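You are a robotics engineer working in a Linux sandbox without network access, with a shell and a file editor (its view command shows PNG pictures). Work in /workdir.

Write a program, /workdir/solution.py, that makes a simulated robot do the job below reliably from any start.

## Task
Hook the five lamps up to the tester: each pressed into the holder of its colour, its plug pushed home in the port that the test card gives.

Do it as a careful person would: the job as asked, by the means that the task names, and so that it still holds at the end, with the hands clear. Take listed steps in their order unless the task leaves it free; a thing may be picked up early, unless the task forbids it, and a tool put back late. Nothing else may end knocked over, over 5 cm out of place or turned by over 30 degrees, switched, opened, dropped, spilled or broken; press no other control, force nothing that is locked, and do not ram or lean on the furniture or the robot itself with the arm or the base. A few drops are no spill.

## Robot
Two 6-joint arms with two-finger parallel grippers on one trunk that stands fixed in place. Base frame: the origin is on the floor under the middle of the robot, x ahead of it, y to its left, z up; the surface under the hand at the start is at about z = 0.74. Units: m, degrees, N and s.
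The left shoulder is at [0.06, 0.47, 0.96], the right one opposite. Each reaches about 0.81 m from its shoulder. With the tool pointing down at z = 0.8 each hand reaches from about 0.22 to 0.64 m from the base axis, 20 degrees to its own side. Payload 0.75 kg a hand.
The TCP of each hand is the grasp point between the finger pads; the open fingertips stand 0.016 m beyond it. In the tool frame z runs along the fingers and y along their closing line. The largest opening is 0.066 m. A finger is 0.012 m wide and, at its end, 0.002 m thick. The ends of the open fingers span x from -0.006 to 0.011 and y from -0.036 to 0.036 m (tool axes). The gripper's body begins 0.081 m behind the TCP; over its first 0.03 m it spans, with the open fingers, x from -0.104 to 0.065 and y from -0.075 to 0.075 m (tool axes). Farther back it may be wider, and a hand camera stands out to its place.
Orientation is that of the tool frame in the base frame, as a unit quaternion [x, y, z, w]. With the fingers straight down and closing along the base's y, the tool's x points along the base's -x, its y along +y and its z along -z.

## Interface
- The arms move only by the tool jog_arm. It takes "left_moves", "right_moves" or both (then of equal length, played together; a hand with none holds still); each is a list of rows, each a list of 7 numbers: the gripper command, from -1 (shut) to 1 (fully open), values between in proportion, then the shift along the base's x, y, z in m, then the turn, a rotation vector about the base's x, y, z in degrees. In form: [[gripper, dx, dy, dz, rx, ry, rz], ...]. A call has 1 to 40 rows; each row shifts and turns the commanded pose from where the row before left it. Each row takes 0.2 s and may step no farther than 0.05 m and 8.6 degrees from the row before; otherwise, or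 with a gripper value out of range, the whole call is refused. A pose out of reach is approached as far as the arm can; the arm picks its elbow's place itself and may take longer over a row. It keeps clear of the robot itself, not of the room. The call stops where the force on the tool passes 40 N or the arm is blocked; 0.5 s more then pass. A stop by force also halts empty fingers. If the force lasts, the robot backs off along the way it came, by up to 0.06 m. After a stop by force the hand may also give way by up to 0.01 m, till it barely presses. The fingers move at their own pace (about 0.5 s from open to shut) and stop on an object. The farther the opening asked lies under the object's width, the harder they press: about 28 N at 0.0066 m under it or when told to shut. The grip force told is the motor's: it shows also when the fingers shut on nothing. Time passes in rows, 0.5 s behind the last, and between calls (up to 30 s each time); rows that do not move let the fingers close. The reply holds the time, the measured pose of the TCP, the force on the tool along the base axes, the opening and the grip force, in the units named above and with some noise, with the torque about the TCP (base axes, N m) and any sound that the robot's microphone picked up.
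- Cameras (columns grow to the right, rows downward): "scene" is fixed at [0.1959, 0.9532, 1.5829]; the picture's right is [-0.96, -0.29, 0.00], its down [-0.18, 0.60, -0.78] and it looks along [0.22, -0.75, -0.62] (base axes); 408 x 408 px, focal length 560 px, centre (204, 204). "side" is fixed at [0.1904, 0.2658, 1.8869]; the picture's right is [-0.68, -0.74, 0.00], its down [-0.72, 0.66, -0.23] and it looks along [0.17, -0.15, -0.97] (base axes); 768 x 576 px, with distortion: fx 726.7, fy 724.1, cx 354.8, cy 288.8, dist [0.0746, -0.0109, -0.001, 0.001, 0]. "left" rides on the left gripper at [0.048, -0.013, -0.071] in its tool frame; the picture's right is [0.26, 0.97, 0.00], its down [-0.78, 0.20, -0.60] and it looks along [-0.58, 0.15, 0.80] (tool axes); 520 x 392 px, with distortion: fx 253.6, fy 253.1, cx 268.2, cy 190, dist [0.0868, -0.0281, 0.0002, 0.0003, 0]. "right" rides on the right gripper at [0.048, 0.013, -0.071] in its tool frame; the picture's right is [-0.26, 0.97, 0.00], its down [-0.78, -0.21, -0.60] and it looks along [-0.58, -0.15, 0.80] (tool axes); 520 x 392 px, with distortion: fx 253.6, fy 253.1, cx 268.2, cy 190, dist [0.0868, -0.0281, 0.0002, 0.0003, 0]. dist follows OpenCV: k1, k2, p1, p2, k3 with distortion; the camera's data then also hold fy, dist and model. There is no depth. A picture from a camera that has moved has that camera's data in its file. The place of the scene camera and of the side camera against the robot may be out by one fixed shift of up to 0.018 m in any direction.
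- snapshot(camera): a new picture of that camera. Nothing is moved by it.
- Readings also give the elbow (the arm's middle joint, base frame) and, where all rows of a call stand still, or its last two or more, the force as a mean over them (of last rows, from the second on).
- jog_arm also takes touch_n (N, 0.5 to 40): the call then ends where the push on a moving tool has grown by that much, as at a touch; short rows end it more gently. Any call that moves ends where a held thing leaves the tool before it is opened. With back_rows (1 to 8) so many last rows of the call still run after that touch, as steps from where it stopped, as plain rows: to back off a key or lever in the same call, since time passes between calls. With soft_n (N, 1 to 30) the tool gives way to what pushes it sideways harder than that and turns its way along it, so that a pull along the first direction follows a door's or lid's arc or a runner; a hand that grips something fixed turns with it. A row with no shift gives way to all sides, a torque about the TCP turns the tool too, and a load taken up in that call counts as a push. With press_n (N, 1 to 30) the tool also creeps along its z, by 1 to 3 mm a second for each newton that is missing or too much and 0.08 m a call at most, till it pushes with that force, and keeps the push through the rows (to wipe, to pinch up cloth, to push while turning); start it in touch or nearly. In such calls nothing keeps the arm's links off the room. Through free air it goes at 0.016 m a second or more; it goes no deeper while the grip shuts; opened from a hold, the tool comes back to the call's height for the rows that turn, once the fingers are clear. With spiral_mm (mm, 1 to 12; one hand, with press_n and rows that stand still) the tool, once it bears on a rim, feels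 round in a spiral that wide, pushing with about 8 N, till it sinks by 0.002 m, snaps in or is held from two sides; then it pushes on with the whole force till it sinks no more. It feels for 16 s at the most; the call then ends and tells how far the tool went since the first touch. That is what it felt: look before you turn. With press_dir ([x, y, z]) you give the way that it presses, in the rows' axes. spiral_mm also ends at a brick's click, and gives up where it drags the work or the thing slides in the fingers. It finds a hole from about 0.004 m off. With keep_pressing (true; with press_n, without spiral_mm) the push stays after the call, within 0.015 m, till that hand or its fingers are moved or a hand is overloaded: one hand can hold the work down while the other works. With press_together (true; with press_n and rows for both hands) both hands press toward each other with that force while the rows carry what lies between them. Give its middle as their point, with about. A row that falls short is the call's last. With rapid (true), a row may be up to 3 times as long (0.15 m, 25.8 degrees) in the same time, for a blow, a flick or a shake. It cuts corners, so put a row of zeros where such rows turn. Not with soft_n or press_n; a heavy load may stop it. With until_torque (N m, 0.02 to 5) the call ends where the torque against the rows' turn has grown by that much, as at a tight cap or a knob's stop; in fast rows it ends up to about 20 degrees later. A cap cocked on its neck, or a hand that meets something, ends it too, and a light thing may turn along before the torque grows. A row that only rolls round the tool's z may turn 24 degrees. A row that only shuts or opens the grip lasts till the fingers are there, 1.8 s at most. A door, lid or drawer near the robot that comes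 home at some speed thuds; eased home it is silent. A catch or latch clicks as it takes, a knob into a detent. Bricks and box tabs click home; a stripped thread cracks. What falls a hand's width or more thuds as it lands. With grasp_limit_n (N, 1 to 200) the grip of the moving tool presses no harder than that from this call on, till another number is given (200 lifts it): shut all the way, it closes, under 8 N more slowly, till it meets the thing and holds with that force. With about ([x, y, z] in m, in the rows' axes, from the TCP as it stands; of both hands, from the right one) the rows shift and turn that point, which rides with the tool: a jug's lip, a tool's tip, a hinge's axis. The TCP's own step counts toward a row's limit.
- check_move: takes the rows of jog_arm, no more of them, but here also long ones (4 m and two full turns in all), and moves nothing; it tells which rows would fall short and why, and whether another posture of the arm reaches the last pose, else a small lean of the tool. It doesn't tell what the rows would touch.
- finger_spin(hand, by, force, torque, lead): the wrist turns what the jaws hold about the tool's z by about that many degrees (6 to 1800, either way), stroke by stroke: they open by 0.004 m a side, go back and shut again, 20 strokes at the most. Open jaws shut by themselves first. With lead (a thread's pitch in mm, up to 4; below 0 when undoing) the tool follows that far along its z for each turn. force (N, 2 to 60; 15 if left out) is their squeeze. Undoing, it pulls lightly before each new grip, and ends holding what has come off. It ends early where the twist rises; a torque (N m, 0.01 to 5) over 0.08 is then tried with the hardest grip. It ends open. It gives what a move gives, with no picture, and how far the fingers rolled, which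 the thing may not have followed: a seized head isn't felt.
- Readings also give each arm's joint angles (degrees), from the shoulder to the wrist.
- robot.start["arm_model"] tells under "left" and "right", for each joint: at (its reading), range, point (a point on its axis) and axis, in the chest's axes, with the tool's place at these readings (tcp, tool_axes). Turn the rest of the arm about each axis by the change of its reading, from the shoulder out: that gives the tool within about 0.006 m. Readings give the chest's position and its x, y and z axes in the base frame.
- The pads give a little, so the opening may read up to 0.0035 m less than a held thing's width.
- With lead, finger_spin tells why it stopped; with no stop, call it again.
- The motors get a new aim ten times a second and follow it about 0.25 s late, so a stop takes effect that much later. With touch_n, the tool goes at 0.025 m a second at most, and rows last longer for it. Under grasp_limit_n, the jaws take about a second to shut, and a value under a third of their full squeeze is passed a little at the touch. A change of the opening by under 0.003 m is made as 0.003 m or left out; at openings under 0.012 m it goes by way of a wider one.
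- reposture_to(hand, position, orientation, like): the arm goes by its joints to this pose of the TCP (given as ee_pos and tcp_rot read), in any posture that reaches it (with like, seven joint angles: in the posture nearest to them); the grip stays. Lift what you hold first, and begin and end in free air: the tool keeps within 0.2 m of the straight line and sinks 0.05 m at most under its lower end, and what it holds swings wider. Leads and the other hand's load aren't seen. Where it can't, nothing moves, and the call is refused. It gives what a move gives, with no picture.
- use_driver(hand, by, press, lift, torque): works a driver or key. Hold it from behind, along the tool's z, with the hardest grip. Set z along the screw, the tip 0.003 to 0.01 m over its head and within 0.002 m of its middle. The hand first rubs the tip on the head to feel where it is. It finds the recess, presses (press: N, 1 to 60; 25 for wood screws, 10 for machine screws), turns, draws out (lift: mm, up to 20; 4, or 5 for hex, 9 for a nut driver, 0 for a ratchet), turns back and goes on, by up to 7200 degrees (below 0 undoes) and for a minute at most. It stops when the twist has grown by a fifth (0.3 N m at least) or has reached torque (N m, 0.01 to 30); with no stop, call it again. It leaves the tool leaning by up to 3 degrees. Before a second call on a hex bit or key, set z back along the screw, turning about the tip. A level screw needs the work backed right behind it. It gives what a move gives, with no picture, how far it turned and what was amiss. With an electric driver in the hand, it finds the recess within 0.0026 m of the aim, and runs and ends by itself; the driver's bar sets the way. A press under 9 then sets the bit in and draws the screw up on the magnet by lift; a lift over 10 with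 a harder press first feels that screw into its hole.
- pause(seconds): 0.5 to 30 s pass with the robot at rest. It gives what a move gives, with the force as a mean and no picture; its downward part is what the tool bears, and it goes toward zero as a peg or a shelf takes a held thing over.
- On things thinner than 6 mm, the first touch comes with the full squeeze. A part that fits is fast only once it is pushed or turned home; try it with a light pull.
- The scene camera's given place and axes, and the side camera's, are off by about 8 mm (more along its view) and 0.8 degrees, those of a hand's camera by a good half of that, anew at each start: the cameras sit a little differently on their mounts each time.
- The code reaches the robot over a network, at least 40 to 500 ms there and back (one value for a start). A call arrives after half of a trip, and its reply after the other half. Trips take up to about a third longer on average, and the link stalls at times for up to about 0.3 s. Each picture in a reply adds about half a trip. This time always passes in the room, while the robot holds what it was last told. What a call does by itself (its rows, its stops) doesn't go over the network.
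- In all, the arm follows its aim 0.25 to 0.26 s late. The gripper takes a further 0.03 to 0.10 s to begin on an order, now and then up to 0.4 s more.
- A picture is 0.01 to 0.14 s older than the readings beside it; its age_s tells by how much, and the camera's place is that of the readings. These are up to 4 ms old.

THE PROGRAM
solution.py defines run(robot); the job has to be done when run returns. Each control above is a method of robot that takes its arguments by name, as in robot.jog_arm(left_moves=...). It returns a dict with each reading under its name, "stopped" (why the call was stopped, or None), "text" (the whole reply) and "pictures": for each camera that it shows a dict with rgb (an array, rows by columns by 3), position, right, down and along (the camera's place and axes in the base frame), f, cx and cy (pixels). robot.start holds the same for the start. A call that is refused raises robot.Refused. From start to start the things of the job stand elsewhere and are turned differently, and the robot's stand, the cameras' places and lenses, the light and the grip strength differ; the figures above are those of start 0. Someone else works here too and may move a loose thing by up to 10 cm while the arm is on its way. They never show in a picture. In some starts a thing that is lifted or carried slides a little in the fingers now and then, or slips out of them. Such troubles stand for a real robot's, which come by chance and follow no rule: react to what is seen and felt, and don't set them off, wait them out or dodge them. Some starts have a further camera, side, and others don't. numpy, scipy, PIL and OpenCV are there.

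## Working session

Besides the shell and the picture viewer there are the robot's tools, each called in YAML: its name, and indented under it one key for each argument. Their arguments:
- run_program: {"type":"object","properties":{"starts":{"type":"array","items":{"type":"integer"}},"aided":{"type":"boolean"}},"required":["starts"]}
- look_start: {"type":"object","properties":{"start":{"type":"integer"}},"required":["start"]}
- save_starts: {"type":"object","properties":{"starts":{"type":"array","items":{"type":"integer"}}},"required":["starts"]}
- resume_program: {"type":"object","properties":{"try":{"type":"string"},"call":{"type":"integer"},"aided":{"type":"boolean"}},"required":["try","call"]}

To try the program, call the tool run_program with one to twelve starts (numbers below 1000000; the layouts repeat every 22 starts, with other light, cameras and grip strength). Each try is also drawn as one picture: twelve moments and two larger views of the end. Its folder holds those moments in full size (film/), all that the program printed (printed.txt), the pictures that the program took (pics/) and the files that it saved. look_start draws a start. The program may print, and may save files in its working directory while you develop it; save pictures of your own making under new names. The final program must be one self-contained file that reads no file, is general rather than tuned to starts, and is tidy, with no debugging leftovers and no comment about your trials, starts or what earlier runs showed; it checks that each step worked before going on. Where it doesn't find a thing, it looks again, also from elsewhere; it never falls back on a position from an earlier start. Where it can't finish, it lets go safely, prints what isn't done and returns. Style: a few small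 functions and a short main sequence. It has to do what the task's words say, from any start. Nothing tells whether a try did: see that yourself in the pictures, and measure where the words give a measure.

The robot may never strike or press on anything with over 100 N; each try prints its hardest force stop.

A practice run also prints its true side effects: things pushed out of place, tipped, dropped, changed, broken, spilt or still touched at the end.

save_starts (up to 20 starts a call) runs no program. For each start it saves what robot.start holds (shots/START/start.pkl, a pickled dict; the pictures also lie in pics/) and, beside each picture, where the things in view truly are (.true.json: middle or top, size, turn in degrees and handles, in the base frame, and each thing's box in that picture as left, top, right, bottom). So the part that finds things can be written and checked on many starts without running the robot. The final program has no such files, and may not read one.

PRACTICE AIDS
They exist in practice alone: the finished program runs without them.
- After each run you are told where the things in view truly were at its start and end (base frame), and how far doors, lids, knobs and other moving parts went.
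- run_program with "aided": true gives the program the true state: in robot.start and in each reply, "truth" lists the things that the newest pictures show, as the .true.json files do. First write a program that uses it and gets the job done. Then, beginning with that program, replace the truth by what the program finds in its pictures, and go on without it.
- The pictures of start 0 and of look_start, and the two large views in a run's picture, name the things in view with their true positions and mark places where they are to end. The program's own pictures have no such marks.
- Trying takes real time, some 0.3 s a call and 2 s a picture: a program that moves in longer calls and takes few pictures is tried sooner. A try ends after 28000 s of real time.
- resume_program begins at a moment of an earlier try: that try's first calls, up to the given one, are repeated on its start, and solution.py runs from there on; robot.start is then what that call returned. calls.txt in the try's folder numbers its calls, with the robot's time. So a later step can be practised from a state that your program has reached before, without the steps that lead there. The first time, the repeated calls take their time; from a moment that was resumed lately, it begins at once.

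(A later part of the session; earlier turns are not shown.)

```bash
cd /workdir/w && wc -l p*.py && cat p1_see.py
```

```text
  488 p1_see.py
   73 p2_card.py
  166 p3_arm.py
  615 p4_job.py
 1342 total
"""Hooks five lamps up to the tester: each lamp into the holder of its colour, then its plug into the port on the card.

Everything is found with the hand cameras and measured anew by the hand that works on it, because the arms'
readings are only good locally. Poses are 4 x 4 matrices in the base frame. A lamp's or plug's own frame has
its origin where the pin leaves the body, and the pin points along x; a socket's frame is that of the thing at home in it.
"""
import contextlib
import itertools

import cv2
import numpy as np
from scipy.optimize import linear_sum_assignment
from scipy.spatial.transform import Rotation

X, Y, Z = np.eye(3)
inv, norm = np.linalg.inv, np.linalg.norm

TABLE, RACK_TOP, TESTER_TOP, CLEAR = 0.74, 0.762, 0.795, 0.91
PITCH, LEAD, TRAIL = 0.048, 0.35, 0.32
PAINT = {'orange': np.array([245, 150, 35.]), 'red': np.array([200, 40, 40.]), 'white': np.array([225, 232, 235.]),
         'blue': np.array([40, 90, 215.]), 'green': np.array([40, 160, 70.])}
PALEST = {'orange': 0.58, 'red': 0.4, 'blue': 0.48, 'green': 0.3}
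CASE, DARK, ANY = np.array([85, 98, 118.]), -np.ones(3), np.zeros(3)
FINGER_HULLS = [np.array(corners) / 1000 for corners in (
    [[9.5, -1, 17], [-3, -1, 17], [9.5, 3, 17], [-25, 6.5, -52], [17, 25, -32], [3.5, 9.5, -68]],
    [[x, y, z] for x, z in ((20, -61.5), (26.5, -50.5), (23.5, -42.5), (16, -38)) for y in (16, 29)],
    [[22, 5.8, -30], [18, 30.5, -38], [14, 34, -107], [22, 9.8, -79], [-55, 7.5, -65]])]


# ---------------------------------------------------------------- geometry

def pose(p=(0, 0, 0), R=np.eye(3)):
    M = np.eye(4)
    M[:3, :3], M[:3, 3] = R, p
    return M


def turn(axes, *degrees):
    return pose(R=Rotation.from_euler(axes, np.squeeze(degrees), degrees=True).as_matrix())


def nudge(x):
    return pose(x[:3], Rotation.from_rotvec(x[3:]).as_matrix())


def gap(A, B):
    """The shift and the rotation vector (base axes) that lead from pose A to pose B."""
    return np.r_[B[:3, 3] - A[:3, 3], Rotation.from_matrix(B[:3, :3] @ A[:3, :3].T).as_rotvec()]


def apart(A, B):
    return norm(A[:3, 3] - B[:3, 3])


def place(M, points):
    return np.asarray(points) @ M[:3, :3].T + M[:3, 3]


def unit(v):
    return v / np.maximum(norm(v, axis=-1, keepdims=True), 1e-12)


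def heading(v):
    return np.degrees(np.arctan2(v[1], v[0]))


def grid(*axes):
    return np.stack(np.meshgrid(*axes, indexing='ij'), -1)


def ramp(value, zero, one):
    return np.clip((value - zero) / (one - zero), 0, 1)


def leaning(yaw, tilt):
    """A tool that points down, with its tip tilted towards the heading yaw and its camera behind."""
    return turn('ZY', yaw, 180 - tilt)


def upright(M):
    return M[2, 0] < -0.7


def back(distance):
    return pose(-distance * Z)


def pointing(p, axis):
    """The pose at p whose x lies along the axis and whose y is level."""
    side = unit(np.cross(Z if abs(axis[2]) < 0.7 else X, axis))
    return pose(p, np.c_[axis, side, np.cross(axis, side)])


# ---------------------------------------------------------------- pictures

def sample(image, uv):
    flat = np.ascontiguousarray(uv, np.float32).reshape(-1, 2)
    rows = np.resize(flat, (len(flat) // 1000 + 1, 1000, 2))
    values = cv2.remap(image, rows, None, cv2.INTER_LINEAR, borderMode=cv2.BORDER_REPLICATE)
    return values.reshape(-1, *image.shape[2:])[:len(flat)].reshape(uv.shape[:-1] + image.shape[2:])


def tint(colour):
    return ANY if colour == 'white' else PAINT[colour] - PAINT[colour].mean()


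def likeness(rgb, colour):
    """How much colours look like a paint or like the tester's 'case', from 0 to 1."""
    grey = rgb.mean(-1)
    hue = rgb - grey[..., None]
    richness = norm(hue, axis=-1) / (grey + 5)
    if colour == 'case':
        return ramp((rgb[..., 2] - rgb[..., 0]) / (grey + 5), -0.03, 0.07) * ramp(richness, 0.55, 0.4) * ramp(grey, 160, 135) * ramp(grey, 40, 60)
    if colour == 'white':
        return ramp(richness, 0.25, 0.15) * ramp(grey, 110, 150)
    return ramp(unit(hue) @ unit(tint(colour)), 0.9, 0.96) * ramp(richness - PALEST[colour], 0, 0.2)


def camera_of(picture):
    return pose(picture['position'], Rotation.from_matrix(np.c_[picture['right'], picture['down'], picture['along']]).as_matrix())


class View:
    """A hand camera's picture, with the camera's pose and the part of it that the fingers leave free."""

    def __init__(self, picture, camera):
        self.rgb = cv2.GaussianBlur(picture['rgb'].astype(np.float32), (0, 0), 0.7)
        self.camera, self.eye = camera, camera[:3, 3]
        self.f = np.array([picture['f'], picture.get('fy', picture['f'])])
        self.centre = np.array([picture['cx'], picture['cy']])
        self.dist = np.array(picture.get('dist', np.zeros(5)), float)
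        self.free = np.ones(self.rgb.shape[:2], np.float32)
        self.free[:3] = self.free[-3:] = self.free[:, :3] = self.free[:, -3:] = 0

    def project(self, points):
        P = place(inv(self.camera), points)
        xy = P[..., :2] / np.maximum(P[..., 2:], 0.005)
        r2 = np.minimum((xy ** 2).sum(-1, keepdims=True), 2.5)
        k1, k2, p1, p2 = self.dist[:4]
        return (xy * (1 + k1 * r2 + k2 * r2 ** 2 + 2 * (xy @ [[p2], [p1]])) + r2 * [p2, p1]) * self.f + self.centre

    def hide(self, corners):
        cv2.fillConvexPoly(self.free, cv2.convexHull(self.project(corners).round().astype(np.int32)), 0)

    def expose(self):
        self.rgb *= np.clip(190 / np.percentile(self.rgb.mean(2)[self.free > 0], 88), 0.6, 1.6)

    def shows(self, colour):
        """The likeness of each pixel to a colour; hidden ones get a low value."""
        return np.where(self.free > 0, likeness(self.rgb, colour), 0.2).astype(np.float32)

    def marks(self):
        """How much each pixel stands out from its surroundings; hidden ones get a middling value."""
        return np.where(self.free > 0, ramp(norm(self.rgb - cv2.blur(self.rgb, (31, 31)), axis=2), 15, 50), 0.4).astype(np.float32)

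    def at(self, image, points):
        return sample(image, self.project(points))


# ---------------------------------------------------------------- fitting outlines

def edge(points, outward, contrast):
    """Outline samples: place, direction, outward direction, and the colour inside less that outside."""
    n = len(points) - 1
    return np.c_[(points[1:] + points[:-1]) / 2, unit(np.diff(points, axis=0)), np.broadcast_to(outward, (n, 3)), np.tile(unit(contrast), (n, 1))]


def line(a, b, outward, n, contrast):
    return edge(np.linspace(a, b, n + 1), outward, contrast)


def arc(centre, radius, a, b, n, contrast, span=180, outward=None):
    t = np.radians(np.linspace(-span, span, n + 1))
    d = np.outer(np.cos(t), a) + np.outer(np.sin(t), b)
    return edge(centre + radius / np.cos((t[1] - t[0]) / 2) * d, d[1:] + d[:-1] if outward is None else outward, contrast)


def outline(view, model, M):
    """The samples of a model at pose M, with their pixels, their normals and whether they are in sight."""
    E = model(place(inv(M), view.eye))
    uv, along, out = (view.project(place(M, E[:, :3] + d)) for d in (0, 1e-4 * E[:, 3:6], 1e-4 * E[:, 6:9]))
    n = unit((along - uv)[:, ::-1] * [1, -1])
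    n *= np.where((n * (out - uv)).sum(1) < 0, -1, 1)[:, None]
    return E, uv, n, sample(view.free, uv) > 0.9


def strength(step, contrast):
    """How well a step in colour suits an edge's contrast; a contrast of zero is suited by any step."""
    return np.where(contrast.any(-1), (step * contrast).sum(-1), norm(3 * step - 2 * step.mean(-1, keepdims=True), axis=-1))


def search(view, model, guess, sigma):
    """The rough pose, as a nudge of the guess, at which the model's outline shows the most contrast."""
    rng = np.random.default_rng(0)
    x, spread = np.zeros(6), np.diag(sigma ** 2)
    shade = np.log(view.rgb + 15) * 60
    size = norm(sigma[:3]) * view.f[0] / max(apart(view.camera, guess), 0.05)
    for reach in np.geomspace(np.clip(size / 2, 3, 12), 2, 5):
        E, _, n, _ = outline(view, model, guess @ nudge(x))
        xs = rng.multivariate_normal(x, spread, 800)
        uv = view.project(place(guess, E[:, :3] @ Rotation.from_rotvec(xs[:, 3:]).as_matrix().transpose(0, 2, 1) + xs[:, None, :3]))
        score = sum(np.clip(strength(sample(shade, uv - k * n) - sample(shade, uv + k * n), E[:, 9:]), -20, 60) for k in (reach, reach / 3))
        best = xs[np.argsort(-(score * sample(view.free, uv)).sum(1))[:40]]
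        x, spread = best[:15].mean(0), 1.5 * np.cov(best.T)
    return x


def nearest_edges(view, uv, n, contrast, reach):
    """How far along its normal each sample's edge lies in the picture (pixels), and how steep it is."""
    s = np.arange(-reach - 1, reach + 1.01, 0.5)
    profile = sample(view.rgb, uv[:, None] + s[:, None] * n[:, None])
    slope = strength(profile[:, :-2] - profile[:, 2:], contrast[:, None]) * np.maximum(130 / (profile.mean((1, 2)) + 20), 1)[:, None]
    a, b, c = slope[:, :-2], slope[:, 1:-1], slope[:, 2:]
    merit = np.where((b >= a) & (b > c), np.minimum(b, 40) * np.exp(-0.5 * (s[2:-2] / reach) ** 2), 0)
    k, i = np.arange(len(uv)), merit.argmax(1)
    a, b, c = a[k, i], b[k, i], c[k, i]
    return s[2:-2][i] + 0.25 * (a - c) / np.minimum(a - 2 * b + c, -1e-6), b * (merit.max(1) > 0)


def refine(view, model, guess, sigma, x):
    """Draws the outline to the nearest edges. Gives the nudge and how many samples found theirs, of how many in sight."""
    for reach in (5, 3, 2, 2):
        E, uv, n, seen = outline(view, model, guess @ nudge(x))
        offset, slope = nearest_edges(view, uv, n, E[:, 9:], reach)
        found = uv + offset[:, None] * n
        trust = np.minimum(slope / 25, 1) * (seen & (slope > 5))

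        def miss(x):
            return ((view.project(place(guess @ nudge(x), E[:, :3])) - found) * n).sum(1)

        J = (np.stack([miss(x + d) for d in 1e-5 * np.eye(6)], 1) - miss(x)[:, None]) / 1e-5
        for _ in range(3):
            r = miss(x)
            w = 2 * trust / (1 + (3.5 * r / reach) ** 2)
            x = x - np.linalg.solve(J.T @ (J * w[:, None]) + np.diag(sigma ** -2), J.T @ (w * r) + x / sigma ** 2)
    return x, int(((trust > 0) & (abs(miss(x)) < 1.2)).sum()), int(seen.sum())


def fit(view, model, guess, sigma, least=0.5):
    """Lays a model's outline on the picture's edges; sigma is the doubt about the guess (mm and degrees, in its own axes).
    Gives the pose, or None if less than the least share of the outline finds an edge, and that share."""
    sigma = np.r_[np.divide(sigma[:3], 1000), np.radians(sigma[3:])]

    def best(*starts):
        return max((refine(view, model, guess, sigma, x) for x in starts), key=lambda result: result[1] - norm(result[0] / sigma) ** 2)
    x = best(np.zeros(6), search(view, model, guess, sigma))[0]
    nearer = 0.07 * np.r_[place(inv(guess), view.eye) - x[:3], 0, 0, 0]
    x, hits, seen = best(x, x + nearer, x - nearer)
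    return guess @ nudge(x) if hits >= max(least * seen, 20) else None, hits / (seen + 5)


def finger_model(opening, origin):
    parts = []
    for s in (-1, 1):
        a, b = np.array([[0.0085, s * (opening / 2 + 0.0006), 0.016], [-0.0016, s * (opening / 2 + 0.0003), 0.0152]]) - origin
        parts += [line(a, b, [0, -s, 1], 8, DARK), line(a, a + [0.0059, s * 0.0136, -0.03], X, 25, DARK),
                  line(b, b + [-0.018, s * 0.005, -0.05], [-1, -s, 0], 25, DARK)]
    return lambda eye: np.vstack(parts)


# ---------------------------------------------------------------- the tester

def holder(k):
    """The k-th holder from the left in the tester's frame: the middle of its top, x to its back and y to the left."""
    return pose([0, (2 - k) * PITCH, 0.0016]) @ turn('Y', 90)


def port(k):
    return pose([-0.0565, (2 - k) * PITCH, -0.0288])


def lettering(middle, up, left, right, n):
    """The outline of a block of light print: its two sides and, with n samples each, its top and bottom."""
    sides = [line(middle + y * Y - 0.8 * up, middle + y * Y + 0.8 * up, s * Y, 5, -DARK) for y, s in ((left, 1), (right, -1))]
    return sides + [line(middle + left * Y + s * up, middle + right * Y + s * up, s * up, n, -DARK) for s in (-1, 1)]


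def tester_model(colours, in_the_way):
    """The tester's outline, less what is hidden behind some balls (middle and radius, in the tester's frame)."""
    top = [line([-0.056, -0.125, -0.0542], [-0.056, 0.125, -0.0542], [-1, 0, -1], 60, DARK),
           line([0.0544, -0.125, -0.001], [0.0544, 0.125, -0.001], [1, 0, 1], 30, DARK)]
    front = []
    for k, colour in enumerate(colours):
        middle, narrow = (2 - k) * PITCH * Y, 0.0012 * (k == 0)
        top += [arc(middle, 0.01805, X, Y, 28, PAINT[colour] - CASE), arc(middle + 0.0004 * Z, 0.00425, X, Y, 8, DARK)]
        top += lettering(middle - 0.0423 * X, 0.009 * X, 0.005 - 2.2 * narrow, 1.2 * narrow - 0.0045, 2)
        front += [arc(place(port(k), 0.0011 * X), radius, Y, Z, 12, shade) for radius, shade in ((0.00296, DARK), (0.00416, -DARK))]
        for word in ((0.0171 - narrow, -0.006 - narrow, 6), (-0.0108 - narrow, narrow / 2 - 0.0163, 1)):
            front += lettering(middle + [-0.0554, 0, -0.0096], 0.0058 * Z, *word)

    def model(eye):
        ends = [line([-0.05, s * 0.1292, -0.001], [0.05, s * 0.1292, -0.001], s * Y, 12, DARK) for s in (-1, 1) if s * eye[1] < 0.12]
        ends += [line([-0.054, s * 0.129, -0.005], [-0.054, s * 0.129, -0.046], s * Y, 12, DARK) for s in (-1, 1) if s * eye[1] < 0.12 and eye[0] < -0.08]
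        E = np.vstack(top + ends + (front if eye[0] < -0.1 and eye[2] < 0.15 else []))
        for middle, radius in in_the_way:
            E = E[norm(np.cross(unit(E[:, :3] - eye), middle - eye), axis=1) > radius]
        return E
    return model


ON_DISCS = [arc(holder(k)[:3, 3], 0.013, X, Y, 6, ANY)[:, :3] for k in range(5)]
ON_CASE = grid([-0.017, 0.017], PITCH * np.arange(-2.5, 3), [0]).reshape(-1, 3)


def swing_tester(view, M, colours):
    """The pose M, swung about the camera till most of the discs and of the case lie on their colours."""
    angles = np.radians(np.arange(-14, 14.1, 0.7))
    poses = np.array([view.camera @ nudge(np.r_[0, 0, 0, a, b, 0]) for a in angles for b in angles]) @ inv(view.camera) @ M

    def share(colour, points):
        return view.at(view.shows(colour), points @ poses[:, :3, :3].swapaxes(1, 2) + poses[:, None, :3, 3]).mean(1)
    return poses[np.argmax(sum(map(share, colours, ON_DISCS)) * share('case', ON_CASE))]


def spot_tester(view, colours=None):
    """The pose at which five discs in a row show on the case, and their colours; None if there is none."""
    paints = {colour: view.shows(colour) for colour in PAINT}
    discs = [paints[colour] for colour in colours] if colours else [np.max(list(paints.values()), 0)] * 5
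    case = view.shows('case')
    spots = grid(np.arange(0.28, 0.72, 0.004), np.arange(-0.36, 0.36, 0.004), TESTER_TOP + np.array([-0.01, 0, 0.01])).reshape(-1, 1, 3)
    spots = spots[view.at(cv2.blur(case, (25, 25)), spots)[:, 0] > 0.15]
    best, M = 0.25, None
    for yaw in range(-45, 46, 3) if len(spots) else ():
        R = turn('Z', yaw)
        rings = np.array([view.at(discs[k], spots + place(R, ON_DISCS[k])).mean(1) for k in range(5)])
        score = np.sqrt(rings.mean(0) * rings.min(0)) * view.at(case, spots + place(R, ON_CASE)).mean(1)
        if score.max() > best:
            best, M = score.max(), pose(spots[score.argmax(), 0]) @ R
    if M is None or colours:
        return M, colours
    match = np.array([[view.at(paints[colour], place(M, ON_DISCS[k])).mean() for colour in PAINT] for k in range(5)])
    rows, order = linear_sum_assignment(-match)
    return (M, [list(PAINT)[i] for i in order]) if match[rows, order].min() > 0.45 else (None, None)


# ---------------------------------------------------------------- lamps and plugs

class Thing:
    """A lamp or a plug. PAINTED, BLACK and their surroundings are points with z towards the camera."""

    def __init__(self, colour):
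        self.colour, self.name = colour, f'{colour} {type(self).__name__.lower()}'
        self.pose = self.seat = self.home = None
        self.handled = self.snapped = self.done = False
        self.failures = []

    def at_home(self):
        """Whether its pin is in the right socket, however deep."""
        return self.seat is not None and apart(self.seat, self.home) < 0.001

    def balls(self):
        """Its body as a row of balls (middle and radius) in the tester's frame, if it sits in a socket."""
        return [] if self.seat is None else [(place(self.seat, x * X), 0.6 * self.WIDTH) for x in np.arange(-0.003, -0.028, -0.008)]

    def box(self, M):
        """The room that it takes up at pose M, with a plug's stiff end of lead: the pose of the middle and the half sizes."""
        return M @ pose(-self.LENGTH / 2 * X), np.array([self.LENGTH, self.WIDTH, self.WIDTH]) / 2

    def looks(self, view, spots, axis, paint):
        """How well the picture suits this thing with its painted part at each of the spots."""
        towards = view.eye - spots
        up = unit(towards - np.outer(towards @ axis, axis))
        frames = np.stack([np.broadcast_to(axis, up.shape), np.cross(up, axis), up], 1)

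        def values(image, points):
            return view.at(image, spots[:, None] + (points - self.MIDDLE).reshape(-1, 3) @ frames)
        painted, beside = values(view.rgb, self.PAINTED).mean(1, keepdims=True), values(view.rgb, self.BY_PAINTED)
        distinct = ramp(norm(beside - painted, axis=2), 10, 30) * ramp(beside.max(2), 40, 70)
        dark = ramp(values(view.rgb, self.BLACK).mean((1, 2)) / (values(view.rgb, self.BY_BLACK).mean((1, 2)) + 1), 0.85, 0.3)
        alike = values(paint, self.PAINTED).mean(1) - 0.8 * (self.colour != 'white') * values(paint, self.BY_PAINTED).mean(1)
        return np.maximum(alike, 0) ** 2 * distinct.mean(1) ** 2 * dark * values(view.free, self.BLACK).min(1)

    def candidates(self, view, allowed):
        """The likeliest poses of this thing in the picture."""
        paint, grey, found = view.shows(self.colour), view.rgb.mean(2), []
        black = ((grey < 0.6 * cv2.blur(grey, (31, 31))) * view.free).astype(np.float32)
        for level, axes in self.RESTS:
            spots = grid(np.arange(0.15, 0.75, 0.002), np.arange(-0.58, 0.58, 0.002), [level])[:, :, 0]
            by_black = cv2.dilate(view.at(black, spots), np.ones((23, 23))) > 0.5
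            spots = spots[by_black & (view.at(cv2.blur(paint, (3, 3)), spots) > 0.7)]
            spots = spots[allowed(spots, level)]
            if len(spots):
                scores = np.array([self.looks(view, spots, axis, paint) for axis in axes])
                for _ in range(3):
                    a, i = np.unravel_index(scores.argmax(), scores.shape)
                    found.append((scores[a, i], pointing(spots[i], axes[a]) @ pose(-self.MIDDLE)))
                    scores[:, norm(spots - spots[i], axis=1) < 0.02] = 0
        return [M for score, M in sorted(found, key=lambda item: -item[0])[:4] if score > 0.05]

    def locate(self, view, guess, sigma):
        return fit(view, self.model, guess, sigma)

    def measure(self, view, guess, sigma):
        """This thing's pose near the guess, or None if its outline or its colour doesn't show there, and how sure that is (about 1 is sure)."""
        M, share = self.locate(view, guess, sigma)
        if M is not None:
            skin = self.MIDDLE + 0.4 * self.WIDTH * unit(place(inv(M), view.eye) * [0, 1, 1]) + np.outer([-0.006, -0.002, 0.002], X)
            if likeness(view.at(view.rgb, place(M, skin)) * 1.3, self.colour).max() > 0.3:
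                return M, share + 0.4 * self.looks(view, place(M, [self.MIDDLE]), M[:3, 0], view.shows(self.colour))[0]
        return None, 0

    def grip(self, angle, lying):
        """The tool's pose in this thing's frame, with the pads on its axis, or as much higher as the table demands."""
        G = pose(self.STATION * X) @ leaning(0, angle) @ pose([-0.0025, 0, -0.01])
        up = np.sign(np.cos(np.radians(angle)))
        lowest = (up * place(G, [[0.011, 0, 0.018], [-0.006, 0, 0.018]])[:, 2]).min()
        return pose(lying * up * max(0.002 - self.WIDTH / 2 - lowest, 0) * Z) @ G


LEVEL_AXES = [turn('Z', yaw)[:3, 0] for yaw in range(0, 360, 12)]


class Lamp(Thing):
    WIDTH, LENGTH, PIN, ENTERED, STATION, BEST_AIM = 0.021, 0.038, 0.0137, 0.0045, -0.017, [0, -0.7]
    ANGLES = {110: 0.15, 115: 0, 120: 0, 125: 0.03, 130: 0.08, 135: 0.15, 140: 0.25, 145: 0.4, 150: 0.6, 165: 50, 180: 50, 195: 50}
    MIDDLE = -0.029 * X
    PAINTED = grid([-0.033, -0.028], [-0.004, 0, 0.004], [0.005])
    BY_PAINTED = np.r_[grid([-0.034, -0.027], [-0.016, 0.016], [0]).reshape(-1, 3), [[-0.047, 0, 0]]]
    BLACK = grid([-0.015, -0.009, -0.004], [-0.006, 0, 0.006], [0.009])
    BY_BLACK = grid([-0.015, -0.006], [-0.016, 0.016], [0])
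    RESTS = [(RACK_TOP + 0.029, [-Z]), (TESTER_TOP + 0.029, [-Z]), (TABLE + 0.0105, LEVEL_AXES), (TESTER_TOP + 0.0105, LEVEL_AXES)]

    def locate(self, view, guess, sigma):
        """The lead leaves a lamp along -z; on one that lies, that is the side which shows darker."""
        M, share = super().locate(view, guess if upright(guess) else pointing(guess[:3, 3], guess[:3, 0]), sigma)
        if M is None or upright(M):
            return M, share
        stub = grid([-0.0075, -0.0055], [0], [-0.013, -0.016, -0.019])
        return min((M @ turn('X', roll) for roll in (-90, 90)), key=lambda M: view.at(view.rgb, place(M, stub)).mean()), share

    def model(self, eye):
        body, dome, neck, crown = 0.0102, 0.00955, -0.02255 * X, -0.02755 * X
        a, glass = unit(eye * [0, 1, 1]), tint(self.colour) if norm(eye) > 0.15 else ANY    # from near by, the dome mirrors the gripper
        b, half = np.cross(a, X), np.arccos(min(body / norm(eye[1:]), 1))
        parts = [arc(0 * X, body, a, b, 20, DARK, np.degrees(half), a + X), arc(neck, dome, a, b, 20, PAINT[self.colour], np.degrees(half), a + X)]
        for s in (-1, 1):
            d = a * np.cos(half) + s * b * np.sin(half)
            parts += [line(body * d, body * d + neck, d, 12, DARK), line(dome * d + neck, dome * d + crown, d, 4, glass)]
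        if eye[0] > 0.02:
            parts += [line(0.002 * X + 0.003 * d, 0.012 * X + 0.003 * d, d, 8, ANY) for d in (b, -b)]
            parts[0] = arc(0 * X, body, -a, b, 20, DARK, 180 - np.degrees(half))
        e = eye - crown
        k = min(dome / norm(e), 0.9)
        return np.vstack(parts + [arc(crown + k * k * e, dome * np.sqrt(1 - k * k), np.cross(unit(e), b), b, 24, glass, 85)])


class Plug(Thing):
    WIDTH, LENGTH, PIN, ENTERED, STATION, BEST_AIM = 0.012, 0.05, 0.009, 0.0022, -0.017, [0, 0.3]
    ANGLES = {20: 0.2, 25: 0.03, 30: 0, 35: 0.2, 40: 0.6, 10: 50, 0: 50, -15: 50, 170: 50, 180: 50, 195: 50, 210: 50}
    MIDDLE = -0.013 * X
    PAINTED = grid([-0.021, -0.016, -0.01, -0.005], [-0.003, 0.003], [0.004])
    BY_PAINTED = np.r_[grid([-0.02, -0.013, -0.006], [-0.013, 0.013], [0]).reshape(-1, 3), [[0.015, 0, 0], [0.019, 0, 0]]]
    BLACK = np.r_[grid([-0.031, -0.034], [-0.0015, 0.0015], [0.001]).reshape(-1, 3), [[-0.039, 0, 0], [-0.043, 0, 0]]]
    BY_BLACK = grid([-0.04, -0.033], [-0.009, 0.009], [0])
    RESTS = [(TABLE + 0.006, LEVEL_AXES), (TESTER_TOP + 0.006, LEVEL_AXES)]

    def locate(self, view, guess, sigma):
        """A loose plug may lie on an edge or stand on its nose, which shows only from near by. Its roll is left out, as the fingers undo it."""
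        M, share = super().locate(view, guess, sigma)
        if self.seat is not None:
            return M, share
        pitch = -np.degrees(np.arcsin(guess[2, 0]))
        for pitch, roll in itertools.product((pitch, 30 * (pitch < 15)), (0, 45)) if apart(view.camera, guess) < 0.25 else ():
            if share < 0.82:
                attitude = pose(place(guess, self.MIDDLE)) @ turn('ZYX', heading(guess[:3, 0]), pitch, roll) @ pose(-self.MIDDLE)
                M, share = max((M, share), super().locate(view, attitude, [4, 4, 5, 8, 6, 8]), key=lambda item: item[1] + 0.03 * (item[0] is M))
        return M if M is None else pointing(M[:3, 3], M[:3, 0]), share

    def model(self, eye):
        half, rounding, pin = np.array([0.0114, 0.0044, 0.0044]), 0.0015, 0.00225
        eye, parts = eye - self.MIDDLE, []
        for d, corner in itertools.product(np.eye(3), itertools.product((-1, 1), repeat=3)):
            if d @ corner > 0 and (1 - d) @ (eye * corner > half) == 1:
                middle = (1 - d) * corner * half
                out = unit(np.cross(d, eye - middle))
                middle += rounding * out * np.sign(out @ middle)
                parts.append(line(middle - half * d, middle + half * d, middle, 16 if d[0] else 7, tint(self.colour)))
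        up = unit(eye * [0, 1, 1])
        side = np.cross(X, up)
        for d in (side, -side):
            parts += [line(-0.013 * X + 0.0039 * d, -0.023 * X + 0.0025 * d, d, 10, DARK), line(0.013 * X + pin * d, 0.0205 * X + pin * d, d, 6, ANY)]
        parts.append(arc(0.0205 * X, pin, np.cross(unit(eye - 0.0205 * X), side), side, 6, ANY, 80))
        if eye[0] < -0.013:
            parts.append(arc(-0.013 * X, 0.0039, up, side, 10, -PAINT[self.colour], 80, up + X))
        E = np.vstack(parts)
        spans = np.sort((np.array([-half, half])[:, None] - eye) / (E[:, :3] - eye + 1e-12), axis=0)
        E[:, :3] += self.MIDDLE
        return E[spans[0].max(1) > np.minimum(spans[1].min(1), 1)]
```

```bash
cd /workdir/w && cat p3_arm.py; cat dev.py
```

```text
# ---------------------------------------------------------------- the arms

class Setback(Exception):
    """A step that did not go as planned."""


def split(step, stride=0.03):
    n = int(max(norm(step[:3]) / stride, np.degrees(norm(step[3:])) / 8.4)) + 1
    return [step / n] * n


class Arm:
    JOINTS = [0, 1, 3, 4, 5, 6]
    LOW, HIGH = np.array([[-170, -95, 20, -150, 12, -165], [170, 62, 168, 150, 120, 165]])
    PLAY = np.radians([0.9, 2.2, 1.1])                  # how far friction lets a big joint's aim go to and fro without moving it
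    GIVE = np.radians([0.5, 0.32, 0.38, 3, 0.65, 3])    # how far each joint gives for one N m

    def __init__(self, robot, side):
        self.robot, self.side = robot, side
        model, chest = robot.start['arm_model'][side], np.array(robot.start['chest position'])
        self.zero = np.radians(model['at'])[self.JOINTS]
        self.points, self.axes = np.array(model['point'])[self.JOINTS] + chest, unit(np.array(model['axis'])[self.JOINTS])
        self.tool = pose(model['tcp'] + chest, Rotation.from_matrix(np.transpose(model['tool_axes'])).as_matrix())
        self.shoulder = self.points[1]
        self.grip, self.held, self.snapped, self.push, self.other = 1.0, None, False, 0 * X, None
        self.note(robot.start)
        self.mount = inv(self.pose) @ camera_of(robot.start['pictures'][side])
        self.true_mount = None
        self.rest = pose([0.3, 1.1 * self.shoulder[1], 1.0]) @ leaning(0, 0)

    def note(self, reply):
        def get(name):
            return np.array(reply[f'{self.side}_{name}'])
        self.pose = pose(get('ee_pos'), Rotation.from_quat(get('tcp_rot')).as_matrix())
        self.joints, self.opening = np.radians(get('joint angles'))[self.JOINTS], float(get('opening'))
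        self.force, self.elbow = get('ft_force'), get('elbow')
        self.snapped |= 'snap' in str(reply.get('heard'))

    def forward(self, q):
        """The tool's pose at these joint angles, and how it moves with each of them."""
        M, axes, points = np.eye(4), [], []
        for axis, point, R in zip(self.axes, self.points, Rotation.from_rotvec(self.axes * (q - self.zero)[:, None]).as_matrix()):
            axes.append(M[:3, :3] @ axis)
            points.append(place(M, point))
            M = M @ pose(point - R @ point, R)
        M = M @ self.tool
        return M, np.r_[np.cross(axes, M[:3, 3] - np.array(points)).T, np.transpose(axes)]

    def jacobian(self):
        return self.forward(self.joints)[1]

    def solve(self, tools):
        """The joint angles for each of some tool poses, with the elbow up and the wrist bent down."""
        elbow, wrist = self.points[2], self.points[4]
        a, b = norm(elbow - self.shoulder), norm(wrist - elbow)

        def angles(d):
            r = np.clip(norm(d, axis=1), abs(a - b) + 0.001, a + b - 1e-9)
            return np.c_[np.arctan2(d[:, 1], d[:, 0]) * np.sign(self.axes[0, 2]),
                         -np.arcsin(unit(d)[:, 2]) - np.arccos((a * a + r * r - b * b) / (2 * a * r)), -np.arccos((a * a + b * b - r * r) / (2 * a * b))]
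        turns = angles((tools @ inv(self.tool) @ np.r_[wrist, 1])[:, :3] - self.shoulder) - angles(wrist[None] - self.shoulder)
        R = Rotation.from_rotvec(turns[:, :1] * self.axes[0]) * Rotation.from_rotvec(turns[:, 1:] @ self.axes[1:3])
        straight, J = self.forward(np.r_[self.zero[:3], 0, 0, 0])
        F = np.c_[J[3:, 3:5], np.cross(J[3:, 3], J[3:, 4])]
        return np.c_[self.zero[:3] + turns, Rotation.from_matrix(F.T @ R.inv().as_matrix() @ tools[:, :3, :3] @ straight[:3, :3].T @ F).as_euler('XYX')]

    def strain(self, tools):
        """A cost for each tool pose that grows towards the joints' limits and the singular postures; 1 at the edge of what works."""
        q = np.degrees(self.solve(tools))
        beyond = np.minimum(np.maximum(self.LOW - q, q - self.HIGH), 40)
        return (np.exp(beyond / 10) + (np.maximum(beyond, 0) / 4) ** 2).sum(1)

    def stiffness(self, way):
        """How much the force reading grows as the aim shifts this way while the joints stick (N/m)."""
        J = self.jacobian()
        return norm(np.linalg.solve(J.T, np.linalg.solve(J, np.r_[way, 0, 0, 0]) / self.GIVE)[:3])

    def jog(self, steps):
        """Moves the aim by these steps: shifts, or shifts and turns."""
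        rows = [[self.grip, *map(float, np.r_[step[:3], np.degrees(step[3:]), np.zeros(6 - len(step))])] for step in steps]
        for first in range(0, len(rows), 40):
            reply = self.robot.jog_arm(**{self.side + '_moves': rows[first:first + 40]})
            self.note(reply)
            self.other.note(reply)
            if reply['stopped']:
                self.push = self.other.push = 0 * X
                raise Setback(f'the {self.side} arm was stopped')

    def go(self, target, within=0.01):
        for _ in range(3):
            step = gap(self.pose, target)
            if norm(step[:3]) > within or np.degrees(norm(step[3:])) > 4:
                self.jog(split(step))

    def run_up(self, way, straight):
        """Shifts that take up the play of each big joint in the sense in which it turns along the way, and then go straight along it."""
        turns = inv(self.jacobian())[:3, :3]
        rate = turns @ way
        sweep = np.linalg.solve(turns, np.sign(rate) * np.maximum(self.PLAY - straight * abs(rate), 0.004 * abs(rate)))
        return [share * sweep for share in (0.5, 0.3, 0.2)] + split(straight * way, 0.005)

    def step(self, step, run_up):
        """Makes a step by way of a run-up. After the same run-up the joints' friction leaves the tool the same way off its aim."""
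        self.jog(split(step - np.r_[sum(run_up), np.zeros(len(step) - 3)]) + [0 * X] + run_up)

    def land(self, target, run_up, within):
        """Goes to a pose with some precision, or to just above what is in the way. Small turns are left out, because the arm makes them in jumps."""
        for attempt in range(4):
            step, height = gap(self.pose, target), self.pose[2, 3]
            turned = np.degrees(norm(step[3:])) > 1.5
            if turned or norm(step[:3]) > within:
                self.step(step if turned else step[:3], run_up)
                if attempt and step[2] < -0.0015 and abs(self.pose[2, 3] - height) < 0.0004:
                    self.step((0.001 - 2 * step[2]) * Z, run_up)
                    break
        return apart(self.pose, target)

    def travel(self, target, within=0.015):
        """Goes to a pose above the things, turning as even joint motion would, which keeps the wrist from flipping."""
        up, over = (pose(max(CLEAR - M[2, 3], 0) * Z) @ M for M in (self.pose, target))
        start, end = self.solve(np.array([up, over]))
        way, swing = over[:3, 3] - up[:3, 3], np.degrees(abs(end - start))
        shares = np.linspace(0, 1, int(max(norm(way) / 0.03, swing.sum() / 14, swing.max() / 8)) + 2)[1:-1]
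        path = [self.pose, up, *(pose(up[:3, 3] + t * way, self.forward(start + t * (end - start))[0][:3, :3]) for t in shares), over, target]
        self.jog([row for step in map(gap, path, path[1:]) if step.any() for row in split(step)])
        self.go(target, within)

    def bear(self, push, shift=0 * X, then=()):
        """Pushes straight with this force, by aiming as far beyond the tool as the joints give under it."""
        tool, J = self.forward(self.joints)
        old, new = (gap(tool, self.forward(self.joints + self.GIVE * (force @ J[:3]))[0]) for force in (self.push, push))
        self.push = push
        self.jog([*split(new - old + np.r_[shift, 0, 0, 0], 0.006), *then])

    def boxes(self):
        """The room that the hand and the forearm take up, as boxes."""
        wrist = place(self.pose, -0.2 * Z)
        forearm = pointing((wrist + self.elbow) / 2, unit(wrist - self.elbow)), [norm(wrist - self.elbow) / 2, 0.045, 0.045]
        return [(self.pose @ pose([0, 0, -0.03]), [0.02, 0.035, 0.045]), (self.pose @ pose([-0.02, 0, -0.11]), [0.09, 0.078, 0.035]),
                (self.pose @ back(0.18), [0.045, 0.045, 0.07]), forearm]

    def set_opening(self, opening):
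        grip = float(np.clip(opening / 0.033 - 1, -1, 1))
        if grip != self.grip:
            self.grip = grip
            self.jog([np.zeros(6)])

    def look(self):
        picture = self.robot.snapshot(camera=self.side)['pictures'][self.side]
        self.pose = camera_of(picture) @ inv(self.mount)
        if self.true_mount is None:
            self.calibrate(View(picture, camera_of(picture)))
        view = View(picture, self.pose @ (self.mount if self.true_mount is None else self.true_mount))
        for side, hull in itertools.product((-1, 1), FINGER_HULLS):
            view.hide(place(self.pose, (hull + [0, self.opening / 2, 0]) * [1, side, 1]))
        view.expose()
        return view

    def calibrate(self, view):
        """Finds where the camera truly sits on the gripper, from where the fingers show."""
        pivot = pose(self.mount[:3, 3])
        fingers, _ = fit(view, finger_model(self.opening, pivot[:3, 3]), self.pose @ pivot, [5, 5, 5, 0.25, 0.25, 0.25], 0.7)
        if fingers is not None:
            self.true_mount = pivot @ inv(fingers) @ view.camera
"""dev harness: logs steps, saves looks with overlays and resumable states"""
import sys, os, pickle, time, traceback, builtins
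sys.path.insert(0,'/workdir/w')
import core
from core import *
np.set_printoptions(precision=3,suppress=True,linewidth=200)
class Abort(BaseException): pass
MAXSET,MAXCALLS=9,680
class S: sets=0; calls=0; t=0.0; depth=0; n=0; truth={}; view=None; LOG=None; last=None
def say(*a):
    if S.LOG is None: S.LOG=open('log.txt','w')
    print(f'{S.calls:4d} {S.t:5.0f} '+' '*S.depth+' '.join(map(str,a)),file=S.LOG,flush=True)
def mm(g): return '['+' '.join(f'{v:.1f}' for v in np.r_[g[:3]*1000,np.degrees(g[3:])])+']'
def ps(M): return 'None' if M is None else f'({M[0,3]*1000:.0f},{M[1,3]*1000:.0f},{M[2,3]*1000:.0f} h{heading(M[:3,0]):.0f} e{np.degrees(np.arcsin(np.clip(M[2,0],-1,1))):.0f})'
def draw(view,model,M,im,z=1,bad=False):
    E,uv,n,seen=outline(view,model,M); off,st=nearest_edges(view,uv,n,E[:,9:],2)
    for p,s,o,t in zip(uv,seen,off,st):
        if s: cv2.circle(im,tuple(np.clip((p+.5)*z-.5,-99,9999).round().astype(int).tolist()),1,(255,0,255) if bad else (0,255,0) if abs(o)<1.2 and t>5 else (0,0,255),-1)
class Spy:
    def __init__(s,r): s.r=r; s.start=r.start; s.Refused=r.Refused
    def __getattr__(s,k):
        f=getattr(s.r,k)
        def g(**kw):
            if S.sets>MAXSET or S.calls>MAXCALLS: raise Abort
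            r=f(**kw); S.calls+=1; S.t=r.get('time',S.t); S.last=r
            if k=='snapshot': S.truth={t['name']:t for t in r.get('truth',[])}; S.pic=r['pictures'][kw['camera']]
            extra=[l for l in r['text'].split('\n') if not l.startswith(('left_','right_','chest','time','left j','right j','stops so far'))] if k!='snapshot' else []
            if extra: say('   >',' | '.join(extra)[:260])
            return r
        return g
def wrap(cls,name,pre=None,post=None):
    f=getattr(cls,name)
    def g(self,*a,**k):
        if pre: say(name,pre(self,*a,**k))
        S.depth+=1
        try: r=f(self,*a,**k)
        except Setback as e:
            if not hasattr(e,'told'): say('!! SETBACK',e); e.told=1; S.sets+=1
            raise
        finally: S.depth-=1
        if post:
            t=post(self,r,*a,**k)
            if t: say(name,'->',t)
        return r
    setattr(cls,name,g)
def flush():
    if S.view is not None: cv2.imwrite(f'looks/{S.n:03d}.jpg',S.view.im,[1,92])
def install():
    os.makedirs('looks',exist_ok=True); core.print=lambda *a:say('PRINT',*a)
    look=Arm.look
    def look2(self):
        flush(); S.n+=1; S.view=None; v=look(self); S.view=v
        v.im=cv2.resize((255*(np.clip(S.pic['rgb']/255.*v.rgb.mean()/S.pic['rgb'].mean(),0,1))**.8).astype(np.uint8)[...,::-1],None,fx=2,fy=2,interpolation=cv2.INTER_CUBIC)
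        pickle.dump(dict(pic=S.pic,camera=v.camera,tool=self.pose,opening=self.opening,truth=S.truth,side=self.side),open(f'looks/{S.n:03d}.pkl','wb'))
        say(f'#{S.n} look',self.side,(self.pose[:3,3]*1000).round(),np.degrees(self.joints).round()); return v
    Arm.look=look2
    fit0=core.fit
    def fit2(view,model,guess,sigma,least=0.5):
        M,share=fit0(view,model,guess,sigma,least)
        nm=getattr(getattr(model,'__self__',None),'name',model.__qualname__.split('_')[0])
        say('  fit',nm,f'{share:.2f}',ps(guess) if M is None else ps(M)+' d'+mm(gap(np.eye(4),inv(guess)@M)),'FAIL' if M is None else '')
        if hasattr(view,'im'): draw(view,model,guess if M is None else M,view.im,2,M is None)
        S.fits=getattr(S,'fits',[]); S.fits.append((S.n,nm,guess,sigma,M,share))
        return M,share
    core.fit=fit2
    mv=lambda m:f'{m.arm.side} cost {m.cost:.2f} angle {m.angle} rolls {np.degrees(np.arctan2(m.pick_roll[2,1],m.pick_roll[1,1])):.0f},{np.degrees(np.arctan2(m.put_roll[2,1],m.put_roll[1,1])):.0f} goal {ps(m.goal)}'
    def state(job,thing):
        if thing.done: return '(done) '+thing.name
        robots=[a.robot for a in job.arms]
        for a in job.arms: a.robot=None
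        pickle.dump(job,open(f'state_{S.calls}.pkl','wb'))
        for a,r in zip(job.arms,robots): a.robot=r
        S.name=thing.name; return '=========== '+thing.name
    def tr(thing):
        t=S.truth.get(thing.colour+(' plate lamp' if isinstance(thing,Lamp) else ' lamp plug')); T=S.truth.get('lamp tester')
        if not t: return ''
        s=f" true {t['centre']} tilt {t.get('tilt')}"
        if T: s+=f" rel {(place(inv(pose(T['centre'])@turn('Z',(T['yaw']+180)%180-90)),t['centre'])*1000).round()}"
        return s
    wrap(Job,'mount',state)
    wrap(Job,'find_tester',lambda j,*a:'',lambda j,r,*a:ps(j.tester)+str(j.colours))
    wrap(Job,'read_card',lambda j:'',lambda j,r:str({k:int(v) for k,v in r.items()}))
    wrap(Job,'survey',lambda j:'',lambda j,r:' '.join(t.name[0]+t.name[-4]+ps(t.pose) for t in j.things))
    wrap(Job,'order',None,lambda j,r,*a:str(r))
    wrap(Job,'find',lambda j,t:t.name,lambda j,r,t:(ps(t.pose) if r else 'NOT FOUND')+tr(t))
    wrap(Job,'plan',None,lambda j,r,*a:mv(r))
    wrap(Job,'approach',None,lambda j,r,*a:mv(r))
    def pk(j,r,t,m): S.held=m.arm.held; return f'opening {m.arm.opening} off {mm(gap(t.grip(m.angle,not upright(t.pose)),inv(m.arm.held)))}'
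    wrap(Job,'pick',None,pk)
    wrap(Job,'see_held',None,lambda j,r,v,t,a:mm(gap(np.eye(4),inv(S.held)@a.held)))
    wrap(Job,'see_seated',None,lambda j,r,v,t:f'{t.name} {r and mm(gap(np.eye(4),inv(j.tester@t.seat)@t.pose))} {tr(t)}')
    wrap(Job,'check',lambda j:'',lambda j,r:str([t.name for t in j.things if not t.done]))
    wrap(Job,'recover',lambda j,*a:''); wrap(Job,'set_down',lambda j,*a:'',lambda j,r,t,*a:ps(t.pose))
    wrap(Arm,'land',None,lambda a,r,M,ru,w: f'off {mm(gap(a.pose,M))}')
    k0,h0,b0=Job.poke,Job.press_home,Arm.bear
    f=lambda t:'({:.1f} {:.1f} {:.1f})'.format(*t)
    def poke(job,t,m):
        a=m.arm; K=job.tester@m.goal; t0=tip(t,a,K)*1000; q=np.degrees(a.joints).round(); slip=gap(np.eye(4),inv(S.held)@a.held)
        r=k0(job,t,m); t1=tip(t,a,K)*1000
        S.pokes=getattr(S,'pokes',[]); S.pokes.append((S.calls,S.n,t.name,a.side,t0,t1,r,q))
        say('poke','in' if r else 'MISS',f(t0),f(t1),f'q{q[1]:.0f},{q[2]:.0f} slip {slip[0]*1000:.0f},{np.degrees(slip[4]):.0f}'); return r
    def press(job,t,a):
        K=job.tester@t.home; tr=[tip(t,a,K)*1000]; top=[0]; F=[]
        def bear(b,*x):
            try: b0(b,*x)
            finally:
                if b is a: tr.append(tip(t,a,K)*1000); F.append(norm(a.force)); top[0]=max(top[0],norm(x[0]))
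                else: say('brace',x[0][2],'F',b.force,'at',(place(inv(job.tester),b.pose[:3,3])*1000).round(),np.degrees(b.joints).round())
        Arm.bear=bear
        try: h0(job,t,a)
        finally: Arm.bear=b0
        say('push','SNAP' if a.snapped else 'FAIL',f'{top[0]:.1f}N',' '.join(f'{t[0]:.1f}' for t in tr[:-1]),f(tr[-2]) if len(tr)>1 else '','F',np.round(F[:-1]).astype(int))
    Job.poke,Job.press_home=poke,press
    l0=Job.lay_out
    def lay(j,t,a):
        c=S.calls; l0(j,t,a)
        say('laid' if S.calls>c else 'left',ps(j.plugs[t.colour].pose))
    Job.lay_out=lay
    r0=Job.reconsider
    def rec(j,t,m):
        g,r=m.goal,m.put_roll; r0(j,t,m)
        if g is not m.goal or abs(r-m.put_roll).max()>.01: say('reconsider',mv(m))
    Job.reconsider=rec
    wrap(Job,'line_up'); wrap(Job,'insert'); wrap(Job,'advance')
    wrap(Job,'hold_down',lambda j,a,y:f'{a.side} y {y*1000:.0f}')
def main(robot,body=None):
    install(); t=time.process_time()
    try: (body or core.run)(Spy(robot))
    except Abort: say('ABORT')
    except Exception: say(traceback.format_exc()); print(traceback.format_exc()[-600:])
    flush(); pickle.dump(getattr(S,'fits',[]),open('fits.pkl','wb')); pickle.dump(getattr(S,'pokes',[]),open('pokes.pkl','wb')); say('cpu',round(time.process_time()-t))
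def resume(robot,path):
    job=pickle.load(open('/workdir/runs/'+path,'rb')); r=robot.pause(seconds=0.5)
    for a,b in zip(job.arms,job.arms[::-1]): a.robot=robot; a.note(r); a.other=b
    for t in job.things: t.failures=getattr(t,'failures',[])
    return job
```

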